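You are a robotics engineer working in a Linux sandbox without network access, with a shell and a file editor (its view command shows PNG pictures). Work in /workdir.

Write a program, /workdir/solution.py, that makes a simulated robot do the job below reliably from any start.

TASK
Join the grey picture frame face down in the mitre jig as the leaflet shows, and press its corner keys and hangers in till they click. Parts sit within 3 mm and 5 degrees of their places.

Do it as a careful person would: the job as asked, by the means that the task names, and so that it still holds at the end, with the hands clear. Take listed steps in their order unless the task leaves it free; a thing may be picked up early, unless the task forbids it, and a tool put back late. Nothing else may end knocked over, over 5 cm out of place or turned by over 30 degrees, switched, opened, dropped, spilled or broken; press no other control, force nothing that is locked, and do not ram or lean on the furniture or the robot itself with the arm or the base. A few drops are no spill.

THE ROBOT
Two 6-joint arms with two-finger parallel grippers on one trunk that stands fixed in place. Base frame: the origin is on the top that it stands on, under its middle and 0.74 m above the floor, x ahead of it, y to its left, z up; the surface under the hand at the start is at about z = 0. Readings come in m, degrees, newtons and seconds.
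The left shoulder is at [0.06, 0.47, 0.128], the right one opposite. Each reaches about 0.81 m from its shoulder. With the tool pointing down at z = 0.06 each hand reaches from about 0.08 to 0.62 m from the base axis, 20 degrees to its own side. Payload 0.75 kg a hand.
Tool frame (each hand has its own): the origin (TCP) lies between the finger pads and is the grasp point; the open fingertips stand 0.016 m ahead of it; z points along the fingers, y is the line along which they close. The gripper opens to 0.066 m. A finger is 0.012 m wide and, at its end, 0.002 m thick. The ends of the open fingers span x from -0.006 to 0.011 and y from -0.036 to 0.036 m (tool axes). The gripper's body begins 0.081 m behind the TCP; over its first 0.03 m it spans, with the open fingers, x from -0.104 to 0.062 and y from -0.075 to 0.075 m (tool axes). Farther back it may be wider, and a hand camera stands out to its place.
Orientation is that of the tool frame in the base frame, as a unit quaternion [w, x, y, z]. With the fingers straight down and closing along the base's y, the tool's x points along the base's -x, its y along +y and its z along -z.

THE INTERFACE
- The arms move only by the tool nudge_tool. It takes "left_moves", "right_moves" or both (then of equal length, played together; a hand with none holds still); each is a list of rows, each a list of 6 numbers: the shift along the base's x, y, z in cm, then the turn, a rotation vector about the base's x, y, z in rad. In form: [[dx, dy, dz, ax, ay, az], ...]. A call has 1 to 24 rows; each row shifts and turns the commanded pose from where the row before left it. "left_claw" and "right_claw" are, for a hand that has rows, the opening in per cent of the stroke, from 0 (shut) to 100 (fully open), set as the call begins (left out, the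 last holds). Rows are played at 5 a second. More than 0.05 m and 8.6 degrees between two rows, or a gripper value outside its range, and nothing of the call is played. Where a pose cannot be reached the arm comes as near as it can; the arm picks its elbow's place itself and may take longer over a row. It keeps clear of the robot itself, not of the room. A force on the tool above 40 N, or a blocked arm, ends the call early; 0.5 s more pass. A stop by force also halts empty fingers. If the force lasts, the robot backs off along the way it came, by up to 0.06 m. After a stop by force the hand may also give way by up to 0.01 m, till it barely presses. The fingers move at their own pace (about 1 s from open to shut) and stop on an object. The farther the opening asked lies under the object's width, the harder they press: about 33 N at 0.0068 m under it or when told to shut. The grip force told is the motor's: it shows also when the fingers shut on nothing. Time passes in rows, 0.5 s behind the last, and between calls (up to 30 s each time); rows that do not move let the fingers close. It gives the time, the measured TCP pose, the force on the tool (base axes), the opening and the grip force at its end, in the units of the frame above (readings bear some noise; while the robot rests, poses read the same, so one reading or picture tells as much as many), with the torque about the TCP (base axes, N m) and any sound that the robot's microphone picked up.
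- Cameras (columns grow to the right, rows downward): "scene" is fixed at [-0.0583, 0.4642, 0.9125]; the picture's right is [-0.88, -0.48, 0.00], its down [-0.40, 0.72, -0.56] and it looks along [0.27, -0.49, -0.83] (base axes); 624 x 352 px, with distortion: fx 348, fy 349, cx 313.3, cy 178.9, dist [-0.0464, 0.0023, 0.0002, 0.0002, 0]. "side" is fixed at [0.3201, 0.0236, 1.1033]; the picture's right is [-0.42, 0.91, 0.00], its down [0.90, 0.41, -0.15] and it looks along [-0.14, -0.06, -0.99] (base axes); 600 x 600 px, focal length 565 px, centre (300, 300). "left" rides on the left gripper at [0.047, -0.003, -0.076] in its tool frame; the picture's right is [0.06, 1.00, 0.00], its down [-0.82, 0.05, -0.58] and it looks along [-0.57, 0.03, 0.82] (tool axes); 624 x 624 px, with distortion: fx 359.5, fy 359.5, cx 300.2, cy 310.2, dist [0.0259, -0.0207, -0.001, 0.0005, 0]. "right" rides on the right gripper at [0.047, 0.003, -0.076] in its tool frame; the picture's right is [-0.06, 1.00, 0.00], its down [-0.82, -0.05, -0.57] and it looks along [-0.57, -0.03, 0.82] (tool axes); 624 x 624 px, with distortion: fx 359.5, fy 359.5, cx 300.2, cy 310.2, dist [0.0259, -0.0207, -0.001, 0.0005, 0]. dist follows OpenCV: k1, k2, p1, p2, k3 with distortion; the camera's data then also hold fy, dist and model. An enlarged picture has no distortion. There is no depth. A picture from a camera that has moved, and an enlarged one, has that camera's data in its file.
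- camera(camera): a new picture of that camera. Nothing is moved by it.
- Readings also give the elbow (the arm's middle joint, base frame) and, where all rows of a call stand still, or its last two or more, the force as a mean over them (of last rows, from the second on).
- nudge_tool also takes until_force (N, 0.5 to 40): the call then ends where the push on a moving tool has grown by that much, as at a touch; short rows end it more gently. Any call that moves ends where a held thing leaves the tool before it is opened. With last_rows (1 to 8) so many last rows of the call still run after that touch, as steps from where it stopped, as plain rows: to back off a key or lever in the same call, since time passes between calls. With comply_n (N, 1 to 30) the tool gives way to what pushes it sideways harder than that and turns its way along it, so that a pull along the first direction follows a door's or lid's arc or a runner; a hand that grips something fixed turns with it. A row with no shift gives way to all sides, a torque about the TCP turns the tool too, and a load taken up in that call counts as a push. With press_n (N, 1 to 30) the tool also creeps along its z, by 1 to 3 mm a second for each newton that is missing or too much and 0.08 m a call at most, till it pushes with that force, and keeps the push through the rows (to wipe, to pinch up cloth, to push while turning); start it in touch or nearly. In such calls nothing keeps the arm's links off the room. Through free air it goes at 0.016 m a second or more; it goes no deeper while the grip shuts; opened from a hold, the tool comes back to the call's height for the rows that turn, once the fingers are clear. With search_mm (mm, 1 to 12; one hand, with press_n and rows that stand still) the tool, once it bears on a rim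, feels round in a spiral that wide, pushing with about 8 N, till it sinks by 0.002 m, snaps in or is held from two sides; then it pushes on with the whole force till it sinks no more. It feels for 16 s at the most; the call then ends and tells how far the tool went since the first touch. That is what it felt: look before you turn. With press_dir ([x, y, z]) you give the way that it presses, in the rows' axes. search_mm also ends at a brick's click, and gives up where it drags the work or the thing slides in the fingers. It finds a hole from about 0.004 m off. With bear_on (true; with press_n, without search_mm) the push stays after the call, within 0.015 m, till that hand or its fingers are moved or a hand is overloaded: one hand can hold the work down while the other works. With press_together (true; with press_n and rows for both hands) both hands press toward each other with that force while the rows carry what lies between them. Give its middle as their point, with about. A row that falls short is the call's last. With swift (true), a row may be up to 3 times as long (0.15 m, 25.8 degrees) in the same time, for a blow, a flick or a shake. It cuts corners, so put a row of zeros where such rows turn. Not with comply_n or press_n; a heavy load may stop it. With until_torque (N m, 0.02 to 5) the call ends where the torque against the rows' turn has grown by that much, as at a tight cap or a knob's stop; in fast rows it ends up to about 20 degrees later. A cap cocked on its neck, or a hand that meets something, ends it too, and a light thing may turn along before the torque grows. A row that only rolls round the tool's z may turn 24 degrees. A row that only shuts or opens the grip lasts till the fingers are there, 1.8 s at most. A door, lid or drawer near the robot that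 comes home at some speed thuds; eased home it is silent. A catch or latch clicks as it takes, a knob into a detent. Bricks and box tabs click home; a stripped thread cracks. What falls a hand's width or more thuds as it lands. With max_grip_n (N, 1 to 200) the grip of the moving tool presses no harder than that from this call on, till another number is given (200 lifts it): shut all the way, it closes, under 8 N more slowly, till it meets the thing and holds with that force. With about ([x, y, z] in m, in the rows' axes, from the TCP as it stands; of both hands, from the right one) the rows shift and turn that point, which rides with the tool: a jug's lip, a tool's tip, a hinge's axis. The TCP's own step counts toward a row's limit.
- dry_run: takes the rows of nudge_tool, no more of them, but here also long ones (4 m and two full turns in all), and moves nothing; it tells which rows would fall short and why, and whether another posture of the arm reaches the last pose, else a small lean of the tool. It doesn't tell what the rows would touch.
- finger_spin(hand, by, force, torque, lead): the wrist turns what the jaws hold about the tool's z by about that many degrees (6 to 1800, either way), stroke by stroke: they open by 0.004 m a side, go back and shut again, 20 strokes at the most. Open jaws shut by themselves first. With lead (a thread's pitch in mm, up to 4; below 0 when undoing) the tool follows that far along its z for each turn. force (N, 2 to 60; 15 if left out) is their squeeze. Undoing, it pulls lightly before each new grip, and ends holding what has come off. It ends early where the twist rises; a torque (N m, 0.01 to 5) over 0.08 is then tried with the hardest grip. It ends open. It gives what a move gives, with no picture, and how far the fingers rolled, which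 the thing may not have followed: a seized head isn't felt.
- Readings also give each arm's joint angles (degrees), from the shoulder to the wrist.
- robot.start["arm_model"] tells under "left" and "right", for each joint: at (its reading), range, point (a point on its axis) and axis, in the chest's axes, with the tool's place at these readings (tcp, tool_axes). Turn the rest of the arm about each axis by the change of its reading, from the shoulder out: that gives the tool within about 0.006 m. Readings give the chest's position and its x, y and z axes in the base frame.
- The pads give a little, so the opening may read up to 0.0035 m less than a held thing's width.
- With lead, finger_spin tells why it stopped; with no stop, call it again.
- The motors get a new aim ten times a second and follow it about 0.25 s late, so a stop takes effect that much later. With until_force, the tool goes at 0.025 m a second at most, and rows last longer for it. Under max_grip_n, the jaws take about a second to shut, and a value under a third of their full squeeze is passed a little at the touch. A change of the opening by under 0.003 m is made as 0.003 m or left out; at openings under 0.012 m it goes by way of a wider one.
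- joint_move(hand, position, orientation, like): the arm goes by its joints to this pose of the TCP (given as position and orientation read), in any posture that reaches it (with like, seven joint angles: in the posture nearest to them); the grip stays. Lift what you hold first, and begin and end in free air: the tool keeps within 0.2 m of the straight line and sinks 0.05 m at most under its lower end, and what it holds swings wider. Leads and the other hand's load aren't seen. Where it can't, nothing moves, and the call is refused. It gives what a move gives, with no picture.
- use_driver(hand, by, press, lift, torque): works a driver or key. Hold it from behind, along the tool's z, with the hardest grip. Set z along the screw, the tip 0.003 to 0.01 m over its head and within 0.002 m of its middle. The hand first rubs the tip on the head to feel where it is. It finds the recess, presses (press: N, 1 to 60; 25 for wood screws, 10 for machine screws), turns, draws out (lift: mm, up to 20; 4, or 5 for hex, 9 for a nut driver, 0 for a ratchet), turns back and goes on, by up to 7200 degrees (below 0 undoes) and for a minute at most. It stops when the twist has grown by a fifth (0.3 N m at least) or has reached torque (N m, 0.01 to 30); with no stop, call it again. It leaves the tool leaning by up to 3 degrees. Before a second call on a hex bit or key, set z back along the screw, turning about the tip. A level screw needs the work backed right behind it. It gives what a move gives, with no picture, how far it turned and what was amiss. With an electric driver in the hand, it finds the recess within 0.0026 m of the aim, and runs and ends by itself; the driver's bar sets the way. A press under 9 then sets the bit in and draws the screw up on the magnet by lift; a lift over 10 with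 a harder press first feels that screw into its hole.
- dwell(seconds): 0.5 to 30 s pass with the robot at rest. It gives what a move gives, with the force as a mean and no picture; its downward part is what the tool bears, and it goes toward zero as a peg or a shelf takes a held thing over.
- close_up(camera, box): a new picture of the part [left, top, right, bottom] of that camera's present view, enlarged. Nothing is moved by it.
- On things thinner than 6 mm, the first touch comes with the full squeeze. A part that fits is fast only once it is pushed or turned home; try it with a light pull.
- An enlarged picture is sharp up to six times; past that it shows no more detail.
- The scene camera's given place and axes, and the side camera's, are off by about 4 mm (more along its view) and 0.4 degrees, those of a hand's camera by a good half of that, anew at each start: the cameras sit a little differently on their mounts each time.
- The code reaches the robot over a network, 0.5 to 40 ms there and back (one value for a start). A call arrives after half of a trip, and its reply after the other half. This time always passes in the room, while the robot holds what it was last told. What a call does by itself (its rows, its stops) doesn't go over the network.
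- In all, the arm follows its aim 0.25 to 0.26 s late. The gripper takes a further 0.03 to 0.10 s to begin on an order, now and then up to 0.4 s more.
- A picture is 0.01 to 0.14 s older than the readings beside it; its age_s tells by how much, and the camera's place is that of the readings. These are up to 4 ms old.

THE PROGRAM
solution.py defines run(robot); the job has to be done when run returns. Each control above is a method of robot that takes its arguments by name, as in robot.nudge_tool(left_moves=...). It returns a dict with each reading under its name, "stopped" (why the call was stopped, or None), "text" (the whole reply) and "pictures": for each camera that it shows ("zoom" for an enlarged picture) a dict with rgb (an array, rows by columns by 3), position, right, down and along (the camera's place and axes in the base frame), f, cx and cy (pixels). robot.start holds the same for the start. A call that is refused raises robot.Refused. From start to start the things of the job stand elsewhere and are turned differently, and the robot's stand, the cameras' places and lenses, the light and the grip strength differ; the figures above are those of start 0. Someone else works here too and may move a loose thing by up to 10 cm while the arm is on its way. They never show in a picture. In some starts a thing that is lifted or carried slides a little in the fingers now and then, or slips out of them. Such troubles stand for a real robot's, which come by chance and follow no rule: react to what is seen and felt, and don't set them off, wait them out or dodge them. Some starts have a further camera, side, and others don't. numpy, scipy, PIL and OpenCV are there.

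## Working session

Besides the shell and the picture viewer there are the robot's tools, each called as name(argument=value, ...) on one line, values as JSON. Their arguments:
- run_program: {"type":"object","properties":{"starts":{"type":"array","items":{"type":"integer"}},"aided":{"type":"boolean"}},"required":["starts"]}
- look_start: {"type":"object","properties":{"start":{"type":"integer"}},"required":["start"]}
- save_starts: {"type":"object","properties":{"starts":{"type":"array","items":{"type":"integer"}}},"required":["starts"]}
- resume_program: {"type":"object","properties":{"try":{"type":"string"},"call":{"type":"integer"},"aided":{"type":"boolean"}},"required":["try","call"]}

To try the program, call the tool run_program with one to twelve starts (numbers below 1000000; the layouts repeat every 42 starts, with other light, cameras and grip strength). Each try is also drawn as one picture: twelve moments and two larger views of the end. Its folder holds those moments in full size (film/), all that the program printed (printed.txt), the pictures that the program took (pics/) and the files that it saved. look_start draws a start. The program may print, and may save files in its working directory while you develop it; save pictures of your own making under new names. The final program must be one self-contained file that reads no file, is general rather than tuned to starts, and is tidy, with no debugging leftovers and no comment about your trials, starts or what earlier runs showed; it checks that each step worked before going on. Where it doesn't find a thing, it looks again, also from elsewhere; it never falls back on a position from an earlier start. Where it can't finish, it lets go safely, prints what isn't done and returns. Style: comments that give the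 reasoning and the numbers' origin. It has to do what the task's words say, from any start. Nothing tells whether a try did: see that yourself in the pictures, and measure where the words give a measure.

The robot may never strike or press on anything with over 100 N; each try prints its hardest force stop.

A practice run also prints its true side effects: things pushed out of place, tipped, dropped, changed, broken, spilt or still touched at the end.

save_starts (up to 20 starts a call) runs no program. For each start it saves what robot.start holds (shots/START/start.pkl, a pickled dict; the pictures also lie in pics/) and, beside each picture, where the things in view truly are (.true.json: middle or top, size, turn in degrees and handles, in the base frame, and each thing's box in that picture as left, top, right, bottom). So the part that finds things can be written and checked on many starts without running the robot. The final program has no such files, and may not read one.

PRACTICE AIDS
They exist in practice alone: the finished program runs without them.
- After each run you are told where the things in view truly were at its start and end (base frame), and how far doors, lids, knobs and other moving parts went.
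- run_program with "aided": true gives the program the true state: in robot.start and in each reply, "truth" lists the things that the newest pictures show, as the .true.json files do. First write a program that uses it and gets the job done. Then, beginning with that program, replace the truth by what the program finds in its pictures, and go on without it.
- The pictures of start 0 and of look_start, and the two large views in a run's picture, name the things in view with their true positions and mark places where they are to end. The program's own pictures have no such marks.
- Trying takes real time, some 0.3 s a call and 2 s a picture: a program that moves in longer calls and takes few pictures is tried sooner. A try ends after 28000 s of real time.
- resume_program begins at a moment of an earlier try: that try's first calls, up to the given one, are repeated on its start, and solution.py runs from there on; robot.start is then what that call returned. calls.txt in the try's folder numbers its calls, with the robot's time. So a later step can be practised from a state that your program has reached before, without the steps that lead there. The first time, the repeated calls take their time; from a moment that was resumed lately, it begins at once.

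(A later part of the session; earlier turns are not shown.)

```bash
cd /workdir; cat src/70_planning.py
```

```text
# ----------------------------------------------------------------------------- choosing grasps

def holds(width, places, leans):
    """Hand poses at places whose y is the line of closing: leaning about that line, either way round.

    Each comes with the width (mm) between the jaws."""
    return [(width * MM, place @ pose(rotation=about(Y, lean * DEG) @ about(Z, turn) @ DOWN))
            for place in places for lean in leans for turn in (0, np.pi)]


def rolled(degrees):
    return pose(rotation=about(X, degrees * DEG))


# A moulding is taken low enough to catch the lip of its rebate, a key across either arm, and a
# hanger by its ends: one that lies on its side comes upright as the hand leans the other way.
KEY_ARMS = placed(28, 7, 3.5), placed(7, 28, 3.5, 90)
GRASPS = {LENGTHS: holds(28, [placed(x, 0, -13) for x in (0, -20, 20, -50, 50)], range(-30, 31, 15)),
          KEYS: holds(14, KEY_ARMS, range(-30, 31, 15)),
          HANGERS: holds(42, [placed(0, 0, 4.6, 90)], range(0, 360, 5))}
# For a part that has fallen badly: spare grasps, and more ways of putting it down in between.
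# A moulding is righted by quarter turns, each begun as far as the hand clears the table: one that lies face up
# is taken by its edges and laid 52 degrees over, one on its edge by its faces and laid 45 degrees over.
# A key on its back is taken from an arm's free end and stood on its edge.
# A hanger with no room at an end is taken across a foot, or from its top to a pin's tip, and moved into the open.
RESCUES = {LENGTHS: (holds(20, [placed(x, y, -10) @ rolled(roll)
                                for x in (0, -20, 20) for y, roll in ((-3, 90), (1, -90))], (-15, 0, 15))
                     + holds(28, [placed(x, 0, -7) @ rolled(180) for x in (0, -20, 20)], (-15, 0, 15)),
                     about(X, np.radians([45, -45, 90, -90, 128, 180]))),
           KEYS: (holds(14, KEY_ARMS, range(45, 211, 10)), (about(X, 90 * DEG), about(Y, -90 * DEG))),
           HANGERS: (holds(9.6, [placed(x, 0, 4.6) for x in (16, -16)], (-30, 0, 30, 150, 165, 180, 195, 210))
                     + holds(16.9, [placed(x, 2 * side, -0.15) @ rolled(90 * side)
                                    for x in (16, -16) for side in (1, -1)], range(-30, 31, 15)),
                     [about(X, np.pi)])}
# A fitting is pressed with a fingertip over each pin.
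PRESSES = {KEYS: holds(33.5, [placed(19.5, 19.5, 9, 45)], range(-20, 21, 10)),
           HANGERS: holds(30.5, [placed(0, 0, 8.3, 90)], range(-20, 21, 10))}
# How much wider than the part the jaws open: by choice, and where there is little room.
WIDE, NARROW = 16 * MM, 8 * MM


def effort(bench, relief, hands, opening, strict=True):
    """For each arm and hand pose, a cost for leaning, for a strained posture and for little room.

    Plans are made within strict limits, so that they still work out if the grip is a little off."""
    slant = np.arccos(np.clip(-hands[:, 2, 2], -1, 1))
    cost = np.full((len(bench.arms), len(hands)), np.inf)
    upright = slant < (56 if strict else 70) * DEG
    cost[:, upright] = [2 * arm.strain(arm.joints(hands[upright])) for arm in bench.arms]
    cost += (slant / (35 * DEG)) ** 2
    tips, rest = hand_points(opening)
    possible = np.flatnonzero(np.isfinite(cost).any(0))
    for index in np.array_split(possible, 1 + len(possible) // 2000):
        # A fingertip that may brush something is a poor choice, but sometimes the only one.
        for margin, penalty in (6, 0.6), (2, 3), (0, 12):
            cost[:, index] += penalty * np.clip(-relief.clearance(hands[index], tips, margin) / (2 * MM), 0, 1)
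        # The things beside the leaflet aren't measured, but they are under 25 mm high.
        points = apply(hands[index], rest)
        below = np.maximum(relief.under(points, 8), 25 * MM * (points[..., 0] > bench.back))
        room = (points[..., 2] - below).min(-1)
        cost[:, index] += [arm.crowding(points[:, ::2]) for arm in bench.arms]
        cost[:, index] += np.where(room > (4 if strict else 0) * MM, (8 * MM / np.maximum(room, 3 * MM)) ** 2, np.inf)
    return cost


def resting_places(bench, relief, shape, attitudes):
    """Level, free places round the jig where a part can be put down to be taken anew."""
    spots = apply(bench.jig.T, np.multiply([(0, 0, 0), *box(range(-160, 81, 40), range(-340, 341, 40), [0])], MM))
    for place in bench.taken:
        spots = spots[norm((spots - place)[:, :2]) > 50 * MM]
    for R, yaw in itertools.product(attitudes, range(0, 360, 30)):
        corners = (shape.corners - shape.middle) @ R.T
        x, y = (np.linspace(-half, half, 2 + int(half / (4 * MM))) for half in abs(corners).max(0)[:2] + 10 * MM)
        heights = relief.under(spots[:, None] + np.array(box(x, y, [0])) @ about(Z, yaw * DEG).T, 4)
        level, R = np.ptp(heights, axis=1) < 2 * MM, about(Z, yaw * DEG) @ R
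        yield from pose(spots[level] + np.outer(heights[level].mean(1) - corners[:, 2].min(), Z) - R @ shape.middle, R)


def toppled(shape, places):
    """How a moulding lies once it is let go at these places: where it is laid over, it ends its quarter turn."""
    roll = np.arctan2(places[:, 2, 1], places[:, 2, 2])
    return places @ pose(shape.middle, about(X, np.fix(roll / (89 * DEG)) * 90 * DEG - roll)) @ pose(-shape.middle)


class Route:
    """The easiest way for a part to one of the goals: directly, or put down in between for another
    grasp or for the other arm."""

    RELAY = 4  # the cost of one more pick and place

    def __init__(self, bench, kind, shape, goals, rescue=False):
        spare, rests = RESCUES[kind] if rescue else ([], [])
        self.widths, self.grasps = map(np.array, zip(*GRASPS[kind], *spare))
        self.bench, self.relief, self.goals = bench, bench.relief(), len(goals)
        rests = [*(about(X, np.radians([90, -90])) if kind is HANGERS else kind.attitudes[:1]), *rests]
        self.places = np.array([*goals, *resting_places(bench, self.relief, shape, rests)])
        rolling = rescue and kind is LENGTHS
        # The efforts to put the part down at each place, and to take it up again.
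        table = self.efforts(self.relief, self.places, NARROW)
        taking = self.efforts(self.relief, toppled(shape, self.places), NARROW) if rolling else table
        # The pins of a hanger are best seen from the side, with the camera leaning down.
        table[:, :len(goals)] += (kind is HANGERS) * np.interp(self.grasps[:, 2, 0], (-0.3, 0, 0.2), (0, 1, 3.5))
        table[:, :len(goals), len(GRASPS[kind]):] = np.inf
        # Parts are best put down near the jig, where the arms are best known; above all one that is to be rolled.
        self.range = 0.1 if rolling else 0.4
        table[:, len(goals):] += norm(self.places[len(goals):, :2, 3] - bench.jig.T[:2, 3])[:, None] / self.range
        # A long part held off its middle swings.
        swing = (kind is LENGTHS) * (self.grasps[:, 0, 3] / (35 * MM)) ** 2
        # The cost that is left from each place on, and from each arm and grasp on.
        self.left = np.where(np.arange(len(self.places)) < len(goals), 0, np.inf)
        for _ in range(5):
            self.onward = (table + self.left[:, None]).min(1) + swing
            self.left = np.minimum(self.left, (taking + self.onward[:, None]).min((0, 2)) + self.RELAY)

    def efforts(self, relief, places, room):
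        """The effort for each arm, place of the part and grasp, with the jaws wider than the part by room."""
        table = np.zeros((len(self.bench.arms), len(places), len(self.grasps)))
        for width in np.unique(self.widths):
            hands = places[:, None] @ self.grasps[self.widths == width]
            cost = effort(self.bench, relief, hands.reshape(-1, 4, 4), width + room)
            table[..., self.widths == width] = cost.reshape(-1, *hands.shape[:2])
        return table

    def start(self, part, failed, chosen=None):
        """The cost of the whole way, and the numbers of the arm, the grasp and the opening to begin with.

        It shuns hand poses that have failed, and stays with what was chosen unless that is clearly worse."""
        relief = self.bench.relief(but=part)
        # A part that seems sunk in the table has been measured too low.
        T = shifted(part.T, Z * np.clip(-relief.clearance(part.T, part.body, -4), 0, 3 * MM))
        cost = np.stack([self.efforts(relief, T[None], room)[:, 0] + np.minimum(self.onward, 60) + extra
                         for room, extra in ((WIDE, 0), (NARROW, 1.2))], -1)
        for hand in failed:
            apart = norm((T @ self.grasps - hand)[:, :3].swapaxes(1, 2))
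            cost += 5 * np.exp(-(apart[:, 3] / 0.015) ** 2 - (apart[:, 0] / 0.4) ** 2)[:, None]
        if chosen:
            cost[chosen] -= 1
        return cost.min(), np.unravel_index(cost.argmin(), cost.shape)

    def end(self, arm):
        """Where the part goes, held as it now is: the goal's number (or None) and the pose.

        If it can't be put down in any of the planned ways, it is put down as it hangs from an upright hand."""
        bench, side, load = self.bench, self.bench.arms.index(arm), arm.load
        hanging = np.array(list(resting_places(bench, self.relief, load.shape, [DOWN @ load.T[:3, :3]])))
        places = np.array([*self.places, *hanging])
        cost = effort(bench, self.relief, places @ inv(load.T), arm.width + NARROW, strict=False)[side]
        cost += np.r_[np.minimum(self.left, 50), np.full(len(hanging), 60)]
        cost += norm(places[:, :2, 3] - bench.jig.T[:2, 3]) / self.range
        # In case of doubt it gets on with the job; but a part that keeps failing may be held other than it seems.
        cost[:self.goals] += -3 if load.setbacks < 2 and not load.rescued else np.inf
        if not np.isfinite(cost.min()):
            raise Trouble(f"there is no place for the {load.kind.name} as it is held")
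        return cost.argmin() if cost.argmin() < self.goals else None, places[cost.argmin()]
```

```bash
cd /workdir; cat src/80_job.py
```

```text
# ----------------------------------------------------------------------------- the job

class Seat:
    """Where a part belongs: its poses in the jig's frame (two if it fits either way round)."""

    def __init__(self, name, kind, shape, places, pins=()):
        self.name, self.kind, self.shape, self.places = name, kind, shape, places
        self.pins = np.reshape(pins, (-1, 3)) * MM
        self.part = None


# Tolerances for settling a frame: along its x, y, z in mm, and about them in degrees.
ROUGH, FINE, GUIDED = np.array([(1.5, 1.5, 3, 1.5, 1.5, 1.2), (0.6, 0.6, 1.8, 1, 1, 0.8), (1.5, 1.5, 1.5, 2, 2, 1.5)])


class Job:
    """The leaflet's steps, and the moves that they are made of."""

    # Points to look at, for the left arm; the right arm takes their mirror images.
    SURVEY = (0.29, 0), (0.36, 0.17), (0.22, 0.25), (0.33, 0.38)
    PATIENCE = 160  # looks without progress before giving up; a part takes about ten

    def __init__(self, robot):
        self.bench = Bench(robot)
        self.parked = set()  # the arms that stand aside
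        self.cameras = []  # the camera poses that have been searched from
        self.failed = []  # the hand poses at which a pick has failed
        # The leaflet's steps in their order: four mouldings, then the keys, then the hangers.
        corners = ("near right", -1, -1), ("far right", 1, -1), ("far left", 1, 1), ("near left", -1, 1)
        self.steps = [
            *([Seat(name, LENGTHS, shape, [place])] for name, shape, place in MOULDINGS),
            [Seat(name + " corner key", KEYS, KEY, [placed(86 * a, 116 * b, 34, 90 * k)], KEY_PINS)
             for k, (name, a, b) in enumerate(corners)],
            [Seat(name + " hanger", HANGERS, HANGER, [placed(x, y, 34, yaw + turn) for turn in (0, 180)], HANGER_PINS)
             for name, x, y, yaw in (("far", 79, 0, 90), ("left", 0, 109, 0))]]

    # ------------------------------------------------------------------------- looking around

    def park(self, arm):
        if arm not in self.parked:
            arm.travel(pose((0.27, 0.5 * np.sign(arm.chain.shoulder[1]), 0.2), DOWN), self.bench.relief())
            self.parked.add(arm)

    def go(self, arm, hand, opening=None):
        """Travels with one arm, once the other is out of the way."""
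        for other in self.bench.arms:
            if other is not arm:
                self.park(other)
        self.parked.discard(arm)
        arm.travel(hand, self.bench.relief(), opening)

    def face(self, point, distance=0.34, arms=None, side=Z):
        """Brings the better placed arm to where it sees the point, from a side not tried lately."""
        relief = self.bench.relief()
        (hand, cost), arm = min(((arm.viewpoint(point, distance, relief, self.cameras[-8:], side), arm)
                                 for arm in arms or self.bench.arms), key=lambda way: way[0][1])
        if not np.isfinite(cost):
            raise Trouble("no camera can be brought over that place")
        self.go(arm, hand, STROKE)
        self.cameras.append(arm.camera())
        return arm

    def survey(self):
        """Finds the jig, the boards, the leaflet and the parts, and measures the arms against them."""
        bench, views = self.bench, []
        for arm in bench.arms:
            pictures, own = [], []
            for x, y in self.SURVEY:
                self.face(np.array([x, y * np.sign(arm.chain.shoulder[1]), 0]), arms=[arm])
                pictures.append(bench.picture(arm))
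                own.append(arm.view(pictures[-1]))
            arm.table = table_tones(own)
            arm.find_fingers(pictures)
            for view in own:
                view.table = arm.table
                bench.calibrate(view)
                bench.find_landmarks(view)
            views += own
        # The first corrections were large, so the pictures are gone through again from nearer the truth.
        bench.calibration.forget()
        for view in views:
            bench.calibrate(view)
        bench.find_leaflet(views)
        for view in views:
            bench.track(view)
            debug(bench, view)  #DBG
        for x, y in itertools.product((0.3, 0.22), (0.05, -0.25, 0.3, -0.1, -0.4, 0.45)):
            if len(bench.landmarks) < 3:
                bench.look(self.face(np.array([x, y, 0]), 0.4))
        if not bench.jig:
            raise Trouble("the jig can't be found")

    def loose(self, shape):
        return [part for part in self.bench.parts if part.shape is shape and part.anchor is None]

    def examine(self, kind, point):
        """Looks at a place from above. Which way round a moulding lies on its edge shows only from the side."""
        bench, distance = self.bench, 0.32 if kind is LENGTHS else 0.27
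        view = bench.look(self.face(point, distance))
        unsure = [hint for hint in bench.hints if hint.kind is kind is LENGTHS and kind in bench.fallen
                  and hint.seen_in(view) and hint.promise > 1.1 and norm(hint.middle - point) < 0.12]
        if unsure:
            hint = max(unsure, key=lambda hint: hint.promise)
            across = np.cross(unit(hint.T[:3, 0] * [1, 1, 0]), Z)
            for way in 0.9, -0.9:
                if hint in bench.hints:
                    bench.look(self.face(hint.middle, distance, side=unit(Z + way * across)))

    def find(self, kind, shape):
        """The loose parts of a shape. It first follows up what was glimpsed, so that the neighbours are
        known too, and searches the whole table if there is none."""
        bench, visited = self.bench, []
        sweep = list(itertools.product((0.2, 0.38), np.arange(-0.45, 0.46, 0.15), [0]))
        while len(visited) < (4 if self.loose(shape) else 24):
            known = [part for part in bench.parts if part.kind is kind]
            hints = [hint for hint in bench.hints if hint.kind is kind and len(known) < kind.number
                     and hint.promise > 0.9 * bool(self.loose(shape))
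                     and min(norm(hint.middle - arm.chain.shoulder) for arm in bench.arms) < 0.62
                     and not any(part.lies_at(hint.middle) for part in known)
                     and sum(norm(hint.middle - point) < 0.05 for point in visited) < 2]
            if hints:
                point = max(reversed(hints), key=lambda hint: hint.promise).middle
                bench.hints = [hint for hint in bench.hints
                               if hint.kind is not kind or norm(hint.middle - point) > 0.03]
            elif self.loose(shape) or not sweep:
                break
            else:  # the place least seen of late; mouldings are laid out on the left, fittings on the right
                bench.fallen.add(kind)
                sweep.sort(key=lambda p: min(norm((p - camera[:3, 3])[:2]) for camera in self.cameras[-14:])
                           + 0.2 * p[1] * (1 if kind is LENGTHS else -1))
                point = np.array(sweep.pop())
            say('  hunt', kind.name, point / MM, len(hints))  #DBG
            visited.append(point)
            self.examine(kind, point)
        if not self.loose(shape):
            raise Trouble(f"no {kind.name} that is needed can be found")
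        return self.loose(shape)

    # ------------------------------------------------------------------------- where the parts belong

    def goal(self, seat, near):
        """The seat's pose that is nearest to near; a fitting's is set by the holes as they were last seen."""
        T = min((self.bench.jig.T @ place for place in seat.places), key=lambda T: angle(inv(T) @ near))
        holes = [apply(part.T, part.shape.holes) for part in self.bench.parts]
        if len(seat.pins) and holes:
            pins, holes = apply(T, seat.pins), np.vstack(holes)
            if len(holes):
                holes = holes[norm(holes - pins[:, None]).argmin(1)]
                if norm(holes - pins).max() < 4 * MM:
                    turn = np.cross(unit(pins[1] - pins[0]), unit(holes[1] - holes[0]))[2]
                    T = pose(holes.mean(0), about(Z, turn)) @ pose(-pins.mean(0)) @ T
        return T

    def offset(self, seat, T):
        """How far (mm) a part at T is to the side of its seat and above it, and how far (degrees) turned."""
        goal = self.goal(seat, T)
        away = (apply(T, seat.shape.middle) - apply(goal, seat.shape.middle)) / MM
        return norm(away[:2]), away[2], angle(inv(goal) @ T) / DEG

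    def sits(self, seat, T):
        """Whether a moulding lies in its place, or a fitting has both pins at least started in their holes."""
        aside, above, turn = self.offset(seat, T)
        if seat.kind is LENGTHS:
            return aside < 3 and abs(above) < 3 and turn < 4
        # On top of the moulding it would stand 8.7 mm high; a key that is started may still lean.
        return aside < (5 if above < 3.5 else 3) and above < (7 if seat.kind is KEYS else 5.5) and turn < 16

    def occupant(self, seat):
        return seat.part if seat.part in self.bench.parts and seat.part.anchor is not None else None

    def anchor(self, part):
        """Notes whether a part that has just been seen from close by sits in one of the seats."""
        part.anchor = None
        for seat in itertools.chain(*self.steps):
            if seat.shape is part.shape and self.sits(seat, part.T):
                seat.part, part.anchor = part, inv(self.bench.jig.T) @ part.T
                if seat.kind is LENGTHS:
                    part.anchor = seat.places[0]
        return part.anchor is not None

    def unfinished(self):
        """The seats that are still open, step by step."""
        steps = [[seat for seat in step if not (self.occupant(seat) and (seat.part.home or seat.kind is LENGTHS))]
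                 for step in self.steps]
        return [step for step in steps if step]

    # ------------------------------------------------------------------------- handling

    def watch(self, arm, part):
        """Looks, and makes sure that the part is where the hand is going."""
        view = self.bench.look(arm)
        if not part.seen_in(view):
            if part in self.bench.parts:
                self.bench.forget(part)
            raise Trouble(f"the {part.kind.name} is not where it was")

    def pick(self, part, route):
        """Takes a part, looking at it from 40 and from 18 mm, since it may have been moved meanwhile.

        Gives the arm that holds it, or None if it turns out to sit in its place already."""
        bench, chosen = self.bench, None
        for _ in range(3):
            cost, choice = route.start(part, self.failed, chosen)
            say('  pick', part.kind.name, part.middle / MM, 'cost %.1f' % cost, *choice)  #DBG
            if not np.isfinite(cost):
                bench.forget(part)
                raise Trouble(f"no hand can take the {part.kind.name} as it lies")
            if choice == chosen:
                break
            chosen = choice
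            arm, grasp, width = bench.arms[choice[0]], route.grasps[choice[1]], route.widths[choice[1]]
            opening, up = width + (WIDE, NARROW)[choice[2]], outlet(part.T @ grasp) * MM
            self.failed.append(part.T @ grasp)  # till it has worked
            self.go(arm, shifted(part.T @ grasp, 40 * up), opening)
            self.watch(arm, part)
            self.failed.pop()
            if self.anchor(part):
                return None
        self.failed.append(part.T @ grasp)
        arm.settle(HAND, shifted(part.T @ grasp, 18 * up), ROUGH)
        self.watch(arm, part)
        way = difference(shifted(part.T @ grasp, 18 * up), arm.hand())
        if norm(way[:3]) > 12 * MM or norm(way[3:]) > 15 * DEG:
            raise Trouble(f"the {part.kind.name} does not lie as it seemed")
        # The hand keeps the lean for which there is known to be room.
        error = arm.settle(HAND, part.T @ grasp @ pose(rotation=about(Y, -way[4])), ROUGH * [1, 0.7, 0.4, 1, 1, 1], 4)
        if norm(error[:3]) > 3:
            raise Trouble(f"the fingers don't get down beside the {part.kind.name}")
        arm.grip(0)
        say('  gripped %.1f' % (arm.opening / MM))  #DBG
        # The pads give, so the opening may read 3.5 mm under the width.
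        if not -4.5 * MM < arm.opening - width < 2 * MM:
            arm.grip(opening)
            raise Trouble(f"the fingers did not close on the {part.kind.name}")
        self.failed.pop()
        bench.parts.remove(part)
        arm.width, part.setbacks, part.rescued = arm.opening, 0, choice[1] >= len(GRASPS[part.kind])
        # The jaws centre the part and square it up; otherwise it stays as it lay.
        part.T, arm.load = inv(grasp @ motion(difference(arm.hand(), part.T @ grasp) * [1, 0, 1, 0, 1, 0])), part
        self.draw_out(arm)
        return arm

    def draw_out(self, arm):
        """Lifts the part clear. A key's pin that sticks in one of the board's four narrow holes would lift the
        board along; twisting takes up the friction, so that the board's own weight draws it off."""
        start = arm.hand()
        pins = apply(start @ arm.load.T, KEY_PINS * MM) if arm.load.kind is KEYS else []
        stuck = [(board, pin) for board in self.bench.landmarks if board.shape is FITTINGS_BOARD for pin in pins
                 if norm((apply(board.T, board.shape.holes[-4:]) - pin) * [1, 1, 0.5]).min() < 4 * MM]
        for _ in range(3):
            if stuck:
                say('  twist')  #DBG
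                arm.twist(stuck[0][1], 12 * MM)
            arm.lift(25 * MM)
            self.check(arm)
            # The board has stayed down if it still fits where it was.
            if not stuck or stuck[0][0].fit.score > 0.5 or stuck[0][0].fit.count < 50:
                return
            arm.settle(HAND, start, ROUGH, 2)
        self.release(arm)
        raise Trouble("a corner key sticks in the board")

    def check(self, arm):
        """Looks at the part in the fingers."""
        if arm.opening < arm.width - 3 * MM:
            raise Trouble(f"the {arm.load.kind.name} has slipped")
        self.bench.look(arm)

    def release(self, arm):
        """Lets go of the part, and backs off to where the camera sees it."""
        part, arm.load = arm.load, None
        part.T = arm.hand() @ part.T
        part.cov = level_doubt(part.shape, part.T, (2, 2) if part.kind is LENGTHS else (3, 12))
        self.bench.parts.append(part)
        arm.grip(arm.width + NARROW + 3 * MM)
        arm.lift(35 * MM, outlet(arm.hand()))
        return part

    def inspect(self, arm, part):
        """Looks at a part that has just been let go of."""
        self.watch(arm, part)
        self.anchor(part)
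        say('  released', part.anchor is not None, part.middle / MM)  #DBG

    def confirm(self, arm, seat, part, firm=False):
        """Looks at a fitting that has been pushed. After a click it has only to be seen there; one that
        had clicked unnoticed stays silent, but then it lies flat after the full force."""
        part.anchor, part.cov = None, level_doubt(part.shape, part.T, (2, 5))
        view = self.bench.look(arm)
        goal = self.goal(seat, part.T)
        home = Thing(part.kind, part.shape, goal)
        home.anchor = inv(self.bench.jig.T) @ goal
        others, self.bench.parts = self.bench.parts, [p for p in self.bench.parts if p.kind is not part.kind
                                                      or norm(p.middle - home.middle) > p.shape.radius]
        home.fit = self.bench.measure(view, home, level_doubt(home.shape, goal, ((1.2, 1.2, 0.6), 1)))
        above = self.offset(seat, view.pose @ home.fit.T)[1]
        say('  confirm', seat.name, arm.clicked, firm, '%.2f/%.2f' % (home.fit.score, home.fit.match), np.array(self.offset(seat, view.pose @ home.fit.T)), part.seen_in(view), np.array(self.offset(seat, part.T)), '%.2f' % part.fit.score)  #DBG
        upside_down = part.kind is KEYS and wrong_way_up(view, home.fit.T, [])
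        flat = home.fit.score > 0.6 and above < 1 and not upside_down
        if (home.fit.score > 0.35) if arm.clicked else (firm and flat):
            home.home, seat.part = True, home
            self.bench.parts.append(home)
            return
        self.bench.parts = others
        if not part.seen_in(view) or not self.anchor(part):
            if part in others and not part.seen_in(view):
                self.bench.forget(part)
            raise Trouble(f"the {seat.name} is not in its holes")

    def lower(self, arm, T, height, tolerance, tries=8, learn=0.5):
        """Settles the part's middle at so many mm over where it is at T."""
        middle = pose(arm.load.shape.middle, T[:3, :3].T @ about(Z, np.arctan2(T[1, 0], T[0, 0])))
        return arm.settle(arm.load.T @ middle, shifted(T @ middle, height * MM * Z), tolerance, tries, learn)

    def put_down(self, arm, T):
        """Puts the part down at T, to be taken anew.

        A moulding that is laid over is barely at its balance. So it has to bear on its edge before the jaws
        ease, and the upper finger pushes it on before it is let go."""
        laid_over = arm.load.kind is LENGTHS and 0.5 < abs(T[2, 2]) < 0.9
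        self.lower(arm, T, 10, 2 * ROUGH)
        if norm(self.lower(arm, T, -3 if laid_over else -0.5, GUIDED, 2, 0)[:3]) > 8:
            self.bench.taken.append(apply(T, arm.load.shape.middle))
            raise Trouble(f"the {arm.load.kind.name} does not get down to where it is to lie")
        if not laid_over:
            self.inspect(arm, self.release(arm))
            return
        arm.grip(arm.width + 5 * MM)
        across = arm.hand()[:3, 1]
        arm.lift(10 * MM, unit(-across * np.sign(across[2]) * [1, 1, 0.3]))
        self.bench.forget(self.release(arm))
        arm.lift(40 * MM)  # well clear of it, whichever way it has come to lie

    def lay(self, arm, seat, T):
        """Lays a moulding in the jig. A short one comes down a little outside of its place, so that it
        passes the mitres of the long ones; the stops' chamfers then lead it in."""
        outward = -T[:3, 1] * MM * (seat.shape.radius < 0.1)
        self.lower(arm, shifted(T, 2.5 * outward), 23, ROUGH * 0.7)
        self.check(arm)
        self.lower(arm, shifted(T, 2.5 * outward), 16, ROUGH * 0.6, 4)
        self.lower(arm, T, 8, GUIDED, 1, 0)
        self.lower(arm, T, -1.5, GUIDED, 2, 0)
        self.check(arm)
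        say('  laid', np.array(self.offset(seat, arm.hand() @ arm.load.T)))  #DBG
        # Under 8 mm it is past the chamfers, and slides down by itself once it is let go.
        aside, above, turn = self.offset(seat, arm.hand() @ arm.load.T)
        if aside > 3 or above > 7 or turn > 5:
            raise Trouble(f"the {seat.name} does not go down in the jig")
        self.inspect(arm, self.release(arm))

    def insert(self, arm, seat, T):
        """Brings a fitting's pins over their holes by eye, and feels them in. One that is started but
        hasn't clicked is left for the fingertips: lifting it would draw the mouldings up."""
        for across in 0, 1, -1:
            T = self.goal(seat, T)
            self.lower(arm, T, 12, FINE * 1.5)
            self.check(arm)
            T = self.goal(seat, T) @ placed(0, across * (seat.kind is HANGERS), 0)
            self.lower(arm, T, 10.5, FINE, 5)
            arm.clicked = False
            if seat.kind is KEYS:
                self.lower(arm, T, 6, GUIDED, 1, 0)
            # The spiral would only roll a hanger in the fingers, so its pins have to go in by aim.
            if seat.kind is KEYS or self.lower(arm, T, 3, GUIDED * 0.8, 2, 0)[2] > -2 or across < 0:
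                arm.seek()
            self.check(arm)
            say('  inserted', np.array(self.offset(seat, arm.hand() @ arm.load.T)))  #DBG
            if arm.clicked or self.sits(seat, arm.hand() @ arm.load.T):
                self.confirm(arm, seat, self.release(arm))
                return
            arm.lift(8 * MM)
            self.check(arm)
        raise Trouble(f"the {seat.name} does not find its holes")

    def press(self, seat):
        """Presses home a fitting that is started in its holes, with a fingertip over each pin."""
        bench, part = self.bench, self.occupant(seat)
        (opening, *_), presses = map(np.array, zip(*PRESSES[seat.kind]))
        cost = effort(bench, bench.relief(but=part), self.goal(seat, part.T) @ presses, opening)
        side, index = np.unravel_index(cost.argmin(), cost.shape)
        arm = bench.arms[side]
        say('  press', seat.name, arm.side, index, '%.1f' % cost.min())  #DBG
        self.go(arm, shifted(self.goal(seat, part.T) @ presses[index], 30 * MM * Z), opening)
        bench.look(arm)
        above = max(self.offset(seat, part.T)[1], 3)
        arm.settle(HAND, shifted(self.goal(seat, part.T) @ presses[index], (above + 2) * MM * Z), ROUGH * 0.6)
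        firm = arm.press()
        arm.lift(30 * MM)
        self.confirm(arm, seat, part, firm)
        if not seat.part.home:
            raise Trouble(f"the {seat.name} did not click")

    def advance(self, seats):
        """Takes a step one move further: makes sure of a part that was missed in its seat, presses a fitting
        that is started, or moves a part on."""
        bench = self.bench
        arm = next((arm for arm in bench.arms if arm.load), None)
        missed = next((part for part in bench.parts if part.missed), None)
        started = [seat for seat in seats if self.occupant(seat)]
        if arm or not (missed or started):
            self.move(arm, [seat for seat in seats if seat not in started], seats[0].kind, seats[0].shape)
        elif missed:
            bench.look(self.face(missed.middle, 0.26))
            say('  recheck', missed.kind.name, missed.missed)  #DBG
            if missed.missed:
                bench.forget(missed)
        else:
            self.press(started[0])

    def move(self, arm, seats, kind, shape):
        """Brings the part that arm holds, or else the handiest one, to one of the seats or a stage nearer."""
        bench = self.bench
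        if arm and arm.load.shape is not shape:
            kind, shape, seats = arm.load.kind, arm.load.shape, []
        parts = [] if arm else self.find(kind, shape)
        goals = [(seat, bench.jig.T @ place) for seat in seats for place in seat.places]
        places = [T for _, T in goals]
        route = Route(bench, kind, shape, places, bool(arm) and arm.load.rescued)
        if not arm:
            # The usual ways cost up to 15 or so, even with two new grasps in between.
            if min(route.start(part, self.failed)[0] for part in parts) > 17:
                route = Route(bench, kind, shape, places, rescue=True)
            arm = self.pick(min(parts, key=lambda part: route.start(part, self.failed)[0]), route)
            if not arm:
                return
            route.relief = bench.relief()
        index, T = route.end(arm)
        say('  to', 'rest' if index is None else goals[index][0].name, T[:3, 3] / MM, rotvec(T) / DEG, 'hand z', (T @ inv(arm.load.T))[:3, 2], 'x %.1f' % (T @ inv(arm.load.T))[2, 0])  #DBG
        self.go(arm, shifted(T, (32 if kind is LENGTHS else 24) * MM * Z) @ inv(arm.load.T))
        self.check(arm)
        if index is None:
            self.put_down(arm, T)
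        elif kind is LENGTHS:
            self.lay(arm, *goals[index])
        else:
            self.insert(arm, *goals[index])

    def recover(self):
        """Notes what has slipped in the fingers, and gets the hands up into free air."""
        for arm in self.bench.arms:
            if part := arm.load:
                part.setbacks += 1
                if arm.opening < arm.width - 3 * MM:
                    # It is gone, or hangs some 8 mm lower by a narrower place and has to be taken anew.
                    self.bench.fallen.add(part.kind)
                    arm.width, part.setbacks, part.T = arm.opening, 2, shifted(part.T, 8 * MM * Z)
                if arm.opening < 2 * MM:
                    part.T, arm.load = arm.hand() @ part.T, None
                    part.T[2, 3] = 20 * MM
                    self.bench.hint(part)
            if arm.hand()[2, 3] < 55 * MM:
                arm.lift(25 * MM)

    def attempt(self, action, *arguments):
        """Tells whether the action went through."""
        try:
            action(*arguments)
            return True
        except (Trouble, self.bench.robot.Refused) as trouble:
            print("Setback:", trouble)
            say('TROUBLE', trouble)  #DBG
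            return False

    def work(self):
        """Goes on for as long as a part gets into its seat, or a fitting clicks, every so often."""
        for _ in range(3):
            if self.attempt(self.survey):
                break
            self.attempt(self.recover)
        else:
            return
        fewest, limit = np.inf, np.inf
        while (steps := self.unfinished()) and self.bench.looks <= limit:
            left = sum(1 if self.occupant(seat) else 2 for step in steps for seat in step)
            if left < fewest:
                fewest, limit = left, self.bench.looks + self.PATIENCE
            stage(self)  #DBG
            if not self.attempt(self.advance, steps[0]):
                limit -= 4  # a move may fail without a single look
                self.attempt(self.recover)

    def set_aside(self, arm):
        """Puts what the arm holds down in a free place."""
        route = Route(self.bench, arm.load.kind, arm.load.shape, [], arm.load.rescued)
        T = route.end(arm)[1]
        self.go(arm, shifted(T, 32 * MM * Z) @ inv(arm.load.T))
        self.put_down(arm, T)

    def let_go(self, arm):
        """Opens the jaws just over whatever lies under them."""
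        gap = self.bench.relief().clearance(arm.hand(), arm.points(arm.opening), 2)
        arm.lift(max(gap - 2 * MM, 0), -Z)
        self.release(arm)

    def finish(self):
        """Lets go of what is still held, takes the hands clear, and tells what isn't done."""
        for arm in self.bench.arms:
            for action in self.set_aside, self.set_aside, self.let_go:
                if arm.load and not self.attempt(action, arm):
                    self.attempt(self.recover)
        for arm in self.bench.arms:
            if not self.attempt(self.park, arm):
                self.attempt(self.recover)
                self.attempt(self.park, arm)
        left = [seat.name for step in self.unfinished() for seat in step]
        print("Not done: " + ", ".join(left) if left else "The frame is joined; all keys and hangers are in.")


def run(robot):
    job = Job(robot)
    job.work()
    job.finish()
```

```bash
cd /workdir; cat src/47_relief.py; cat dev/t10.py; cat dev/t9.py; cat dev/roll.py; cat dev/e_flip.py; cat dev/e_one.py; cat dev/head.py
```

```text
# ----------------------------------------------------------------------------- what is in the way

class Relief:
    """The height of what stands on the table, on a 2 mm grid."""

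    CELL, CORNER, SIZE = 2 * MM, np.array([-0.2, -0.85]), (500, 850)

    def __init__(self, things):
        self.heights = {0: np.zeros(self.SIZE, np.float32)}
        for shape, T in things:
            for corners, faces in zip(shape.solids, shape.faces):
                corners, normals = apply(T, corners), faces[:, :3] @ T[:3, :3].T
                covered = np.zeros(self.SIZE, np.uint8)
                cv2.fillConvexPoly(covered, cv2.convexHull(self.cells(corners)[:, ::-1].copy()), 1)
                i, j = np.nonzero(covered)
                flat, up = np.c_[i, j] * self.CELL + self.CORNER, normals[:, 2] > 0.05
                top = (normals[up] @ T[:3, 3] - faces[up, 3] - flat @ normals[up, :2].T) / normals[up, 2]
                top = np.clip(top.min(1), corners[:, 2].min(), corners[:, 2].max())
                self.heights[0][i, j] = np.maximum(self.heights[0][i, j], top)

    def cells(self, points):
        cells = ((points[..., :2] - self.CORNER) / self.CELL).round().astype(np.int32)
        return np.clip(cells, 0, np.int32(self.SIZE) - 1)

    def under(self, points, margin=0):
        """The greatest height within margin (mm) of each point; with a negative margin, the least."""
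        if margin not in self.heights:
            disc = cv2.getStructuringElement(cv2.MORPH_ELLIPSE, (abs(margin) + 1,) * 2)
            self.heights[margin] = (cv2.dilate if margin > 0 else cv2.erode)(self.heights[0], disc)
        cells = self.cells(points)
        return self.heights[margin][cells[..., 0], cells[..., 1]]

    def clearance(self, poses, points, margin):
        """How high the lowest of the points stays above the relief, at each pose."""
        points = apply(poses, points)
        return (points[..., 2] - self.under(points, margin)).min(-1)


WEDGE, BODY = Shape(finger(1)[:1], 3), Shape(HAND_BODY, 22)


def hand_points(opening):
    """Points on the hand's edges: those on the fingers' wedges, closest near the tips, and the rest."""
    near = WEDGE.points[:, 2] > -14 * MM
    tips, rest = (np.vstack(points) + Y * opening / 2 for points in (
        (WEDGE.corners, WEDGE.points[near], WEDGE.points[~near][::3]), (np.multiply(finger(1)[1], MM),)))
    return np.vstack([tips, tips * [1, -1, 1]]), np.vstack([rest, rest * [1, -1, 1], BODY.corners, BODY.points])
from off import *
import sys
for name,ns in (('052_start120',(40,60,80,97,134,155)),):
  r=Run(name)
  for n0 in ns:
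    n=min(k for k in r.snaps if k>=n0 and r.snaps[k]['load']); b,arm=r.restore(n); b.look(arm); arm.width=27.3*MM; arm.load.rescued=True
    shape=arm.load.shape; R=Route(b,LENGTHS,shape,[b.jig.T@MOULDINGS[0][2]],True)
    roll=np.degrees(np.arctan2(R.places[:,2,1],R.places[:,2,2])).round(); mid=apply(R.places,shape.middle[None])[:,0]/MM
    c=effort(b,R.relief,R.places@inv(arm.load.T),arm.width+NARROW,strict=False)[b.arms.index(arm)]
    i=np.flatnonzero((roll==128)&np.isfinite(c)); i=i[np.argsort(c[i])][:3]
    H=inv(arm.load.T); T=R.end(arm)[1]
    print(n,arm.side,'grasp',H[:3,3]/MM,'z',H[:3,2],'| 128:',' '.join('%.1f+%.0f (%d,%d,%d)'%(c[k],R.left[k],*mid[k]) for k in i),'-> roll %.0f'%np.degrees(np.arctan2(T[2,1],T[2,2])),apply(T,shape.middle)/MM,'jig z %.1f'%(b.jig.T[2,3]/MM))
  for n in (51,71,90,145):
    n=min(k for k in r.snaps if k>=n); b,arm=r.restore(n); p=[p for p in b.parts if p.shape is MOULDINGS[0][1]][0]
    R=Route(b,LENGTHS,p.shape,[b.jig.T@MOULDINGS[0][2]],True); print(n,R.start(p,[]),len(R.places))
from off import *
import sys,time
r=Run(sys.argv[1]); n=min(k for k in r.snaps if k>=int(sys.argv[2])); b,arm=r.restore(n)
for a in b.arms: a.tips=a.tips
_,shape,place=MOULDINGS[int(sys.argv[3])]
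t=time.time(); R=Route(b,LENGTHS,shape,[b.jig.T@place],True); print('time',time.time()-t,len(R.places))
table=R.efforts(R.relief,R.places,NARROW)
roll=np.degrees(np.arctan2(R.places[:,2,1],R.places[:,2,2])).round(); mid=apply(R.places,shape.middle[None])[:,0]/MM; yaw=np.degrees(np.arctan2(R.places[:,1,0],R.places[:,0,0]))
G=dict(back=slice(0,50),faces=slice(50,86),face=slice(86,104))
for ro,g in (128,'face'),(128,'faces'),(45,'faces'),(-45,'faces'),(45,'back'),(90,'faces'),(180,'face'):
    for s in 0,1:
        c=np.where(abs(roll)==180 if ro==180 else roll==ro,table[s][:,G[g]].min(1),np.inf); o=np.argsort(c+np.hypot(mid[:,0]-290,mid[:,1]+30)/1000*R.range**-1)[:4]
        print(ro,g,'arm',s,np.isfinite(c).sum(),' | '.join('%.1f left %.0f (%d,%d) yaw %d'%(c[i],R.left[i],*mid[i,:2],yaw[i]) for i in o if np.isfinite(c[i])))
print(np.degrees(b.arms[0].chain.limits).T)
import sys,glob,re
from off import *
for d in sorted(glob.glob('/workdir/runs/%s_*'%sys.argv[1])):
    r=Run(d.split('/')[-1]); ev=[]; last={}; n=0
    for l in open(d+'/say.txt'):
        m=re.search(r'#(\d+)',l); n=int(m.group(1)) if m else n
        if re.search('faceup|hunt m|pick m|  to |TROUBLE|GREMLIN|laid|Error',l) and not re.search('key|hanger',l) or 'TROUBLE' in l: ev.append((n+.5,' '.join(l.split())[:130]))
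    for n,(name,kw,rep) in enumerate(r.L):
        for t in rep.get('truth') or []:
            if t['name'].endswith('moulding'):
                if abs(t['tilt']-last.get(t['name'],0))>4 and t['centre'][2]<0.045: ev.append((n,'      TRUE %s %s tilt %d'%(t['name'],np.array(t['centre'])*1000,t['tilt']))); last[t['name']]=t['tilt']
    print(d)
    for n,s in sorted(ev,key=lambda e:e[0]): print(int(n),s)
# practice only: drops mouldings from a rolled hand so that they land any way up; stops when all four are laid
import zlib as _zlib
_run=run; _adv=Job.advance; _lay=Job.lay; _pick=Job.pick
class _Quit(Exception): pass
G=dict(left=2)
def _a(self,seats):
    if seats[0].kind is not LENGTHS or self.bench.looks>170: raise _Quit()
    _adv(self,seats)
def _p(self,part,route):
    arm=_pick(self,part,route); rng=G['rng']
    if arm and G['left'] and not part.rescued and arm.side=='left' and part.shape not in G.setdefault('done',[]) and rng.random()<0.7:
        G['left']-=1; G['done'].append(part.shape); best=None
        for _ in range(400):
            T=pose((rng.uniform(.2,.38),rng.uniform(.0,.36),rng.uniform(.115,.13)),about(Z,rng.uniform(0,6.28))@about(X,rng.choice([-1,1])*rng.uniform(95,125)*DEG))@pose(-part.shape.middle)
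            H=T@inv(part.T); c=arm.strain(arm.joints(H))+arm.crowding(apply(H,arm.points(arm.opening)))
            gap=self.bench.relief().clearance(H,arm.points(arm.opening+10*MM),15)
            if c<2.5 and np.isfinite(c):
                H=shifted(H,Z*(12*MM-gap))
                if H[2,3]<0.2 and np.isfinite(arm.strain(arm.joints(H))): best=H; break
        if best is not None:
            self.go(arm,best); arm.grip(arm.width+25*MM); arm.grip(0)
            say('GREMLIN moulding #%d'%REC.n,arm.hand()[:3,3]/MM); raise Trouble('let go on purpose')
    return arm
Job.advance=_a; Job.pick=_p
def run(robot):
    G['rng']=np.random.default_rng(_zlib.crc32(robot.start['pictures']['left']['rgb'].tobytes()))
    try: _run(Recorder(robot))
    except _Quit: pass
    except Exception: say(_tb.format_exc()); print(_tb.format_exc()[-600:])
# practice only: stops once the first moulding lies in the jig; logs the true pose of the mouldings that move
_run=run; _survey=Job.survey; _adv=Job.advance
class _Quit(Exception): pass
def _s(self): _survey(self); self.bench.fallen.add(LENGTHS)
def _a(self,seats):
    if seats is not None and seats[0] is not self.steps[0][0] or self.bench.looks>60: raise _Quit()
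    _adv(self,seats)
Job.survey=_s; Job.advance=_a
def run(robot):
    try: _run(Recorder(robot))
    except _Quit: pass
    except Exception: say(_tb.format_exc()); print(_tb.format_exc()[-600:])
import pickle as _pickle, time as _time, os as _os, traceback as _tb
REC=None
def say(*a):
    with open('say.txt','a') as f: print(*a,file=f)
def hear(r):
    k=[x for x in r if 'sound' in x or 'hear' in x or 'microphone' in x]
    if k or r['stopped']: say('      #%d'%REC.n,{x:r[x] for x in k},r['stopped'])
def stage(job):
    say('== stage #%d t=%.0f wall %.0f %dMB'%(REC.n,REC.last['time_s'],_time.time()-REC.t0,__import__('resource').getrusage(0).ru_maxrss/1024),[s.name for s in job.unfinished()[0]])
def debug(bench,view):
    im=np.clip(view.rgb[:,:,::-1]*1.25,0,255).astype('u1'); arm=view.arm; back=inv(view.pose); sc=1.5
    im=cv2.resize(im,None,fx=sc,fy=sc,interpolation=cv2.INTER_CUBIC)
    for t in bench.landmarks+bench.parts+[arm.load]*bool(arm.load):
        T=arm.tips@t.T if t is arm.load else back@t.T
        idx,px,n=visible_edges(view,t.shape,T,bench.covers(view,t))
        col=(0,255,0) if t is arm.load else (255,255,0) if t in bench.landmarks else (255,0,255) if t.seen_in(view) else (0,0,255)
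        for u in (px+0.5)*sc-0.5: cv2.circle(im,(int(round(u[0]*16)),int(round(u[1]*16))),9,col,-1,cv2.LINE_AA,4)
    n=getattr(view,'n',REC.n); cv2.putText(im,'%d %s'%(n,arm.side),(4,20),0,0.7,(0,255,255),1)
    _os.makedirs('v',exist_ok=True); k=len(_os.listdir('v')); cv2.imwrite('v/%04d_%03d.jpg'%(n,k),im,[cv2.IMWRITE_JPEG_QUALITY,88])
    say('    picture #%d'%n,arm.side,'tips',arm.hand()[:3,3]/MM)
    tr=REC.truth
    if tr and bench.jig and view.q is arm.q:
        jig=[t for t in REC.first if t['name']=='mitre jig']
        off=np.r_[bench.jig.T[:2,3]-jig[0]['centre'][:2],0] if jig else np.zeros(3)
        for t in bench.parts+[arm.load]*bool(arm.load):
            T=arm.hand()@t.T if t is arm.load else t.T; m=apply(T,t.shape.middle)-off
            if t is not arm.load and (not t.seen_in(view) or norm(m-arm.hand()[:3,3])>.07): continue
            c=[u for u in tr if u['name'].endswith(t.kind.name)]
            if c:
                u=min(c,key=lambda u:norm(m-u['centre'])); yaw=(np.degrees(np.arctan2(T[1,0],T[0,0]))-u['yaw']+90)%180-90
                say('      truth','LOAD' if t is arm.load else '',u['name'],np.array(u['centre'])/MM,u['yaw'],u['tilt'],'err',(m-u['centre'])/MM,'dyaw %.1f tilt %.1f'%(yaw,np.degrees(np.arccos(np.clip(T[2,2],-1,1)))))
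_SH=[m[1] for m in MOULDINGS]+[KEY,HANGER,JIG,MOULDING_BOARD,FITTINGS_BOARD]
def snapshot(b,arm):
    if REC is None: return
    th=lambda t: t and dict(shape=[s is t.shape for s in _SH].index(True),T=t.T,cov=t.cov,anchor=t.anchor,vpose=t.camera,home=t.home)
    c=b.calibration
    with open('snap.pkl','ab') as out: _pickle.dump(dict(n=REC.n+1,side=arm.side,q=arm.q,opening=arm.opening,tips=arm.tips,table=arm.table,load=th(arm.load),parts=[th(t) for t in b.parts],
      landmarks=[th(t) for t in b.landmarks],state=c.state,cov=c.cov,doubt=c.doubt,seen=c.seen_from,fallen=[k.name for k in b.fallen],leaf=[T for _,T in b.fixed[1:]]),out)
class Recorder:
    def __init__(s,robot):
        global REC
        REC=s; s.r=robot; s.start=robot.start; s.Refused=robot.Refused; s.f=open('log.pkl','wb'); s.n=0; s.w('start',{},robot.start); s.last=robot.start; s.first=s.truth=robot.start.get('truth'); s.t0=_time.time()
    def w(s,name,kw,r):
        d=dict(r); d['pictures']={c:dict(p,rgb=cv2.imencode('.png',p['rgb'],[cv2.IMWRITE_PNG_COMPRESSION,1])[1]) for c,p in (r.get('pictures') or {}).items()}
        _pickle.dump((name,kw,d),s.f); s.f.flush()
    def __getattr__(s,name):
        def call(**kw):
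            r=getattr(s.r,name)(**kw); s.n+=1; s.w(name,kw,r)
            if 'time_s' in r: s.last=r
            if r.get('truth'): s.truth=r['truth']
            return r
        return call
np.set_printoptions(precision=1,suppress=True,linewidth=190,floatmode='fixed')
```

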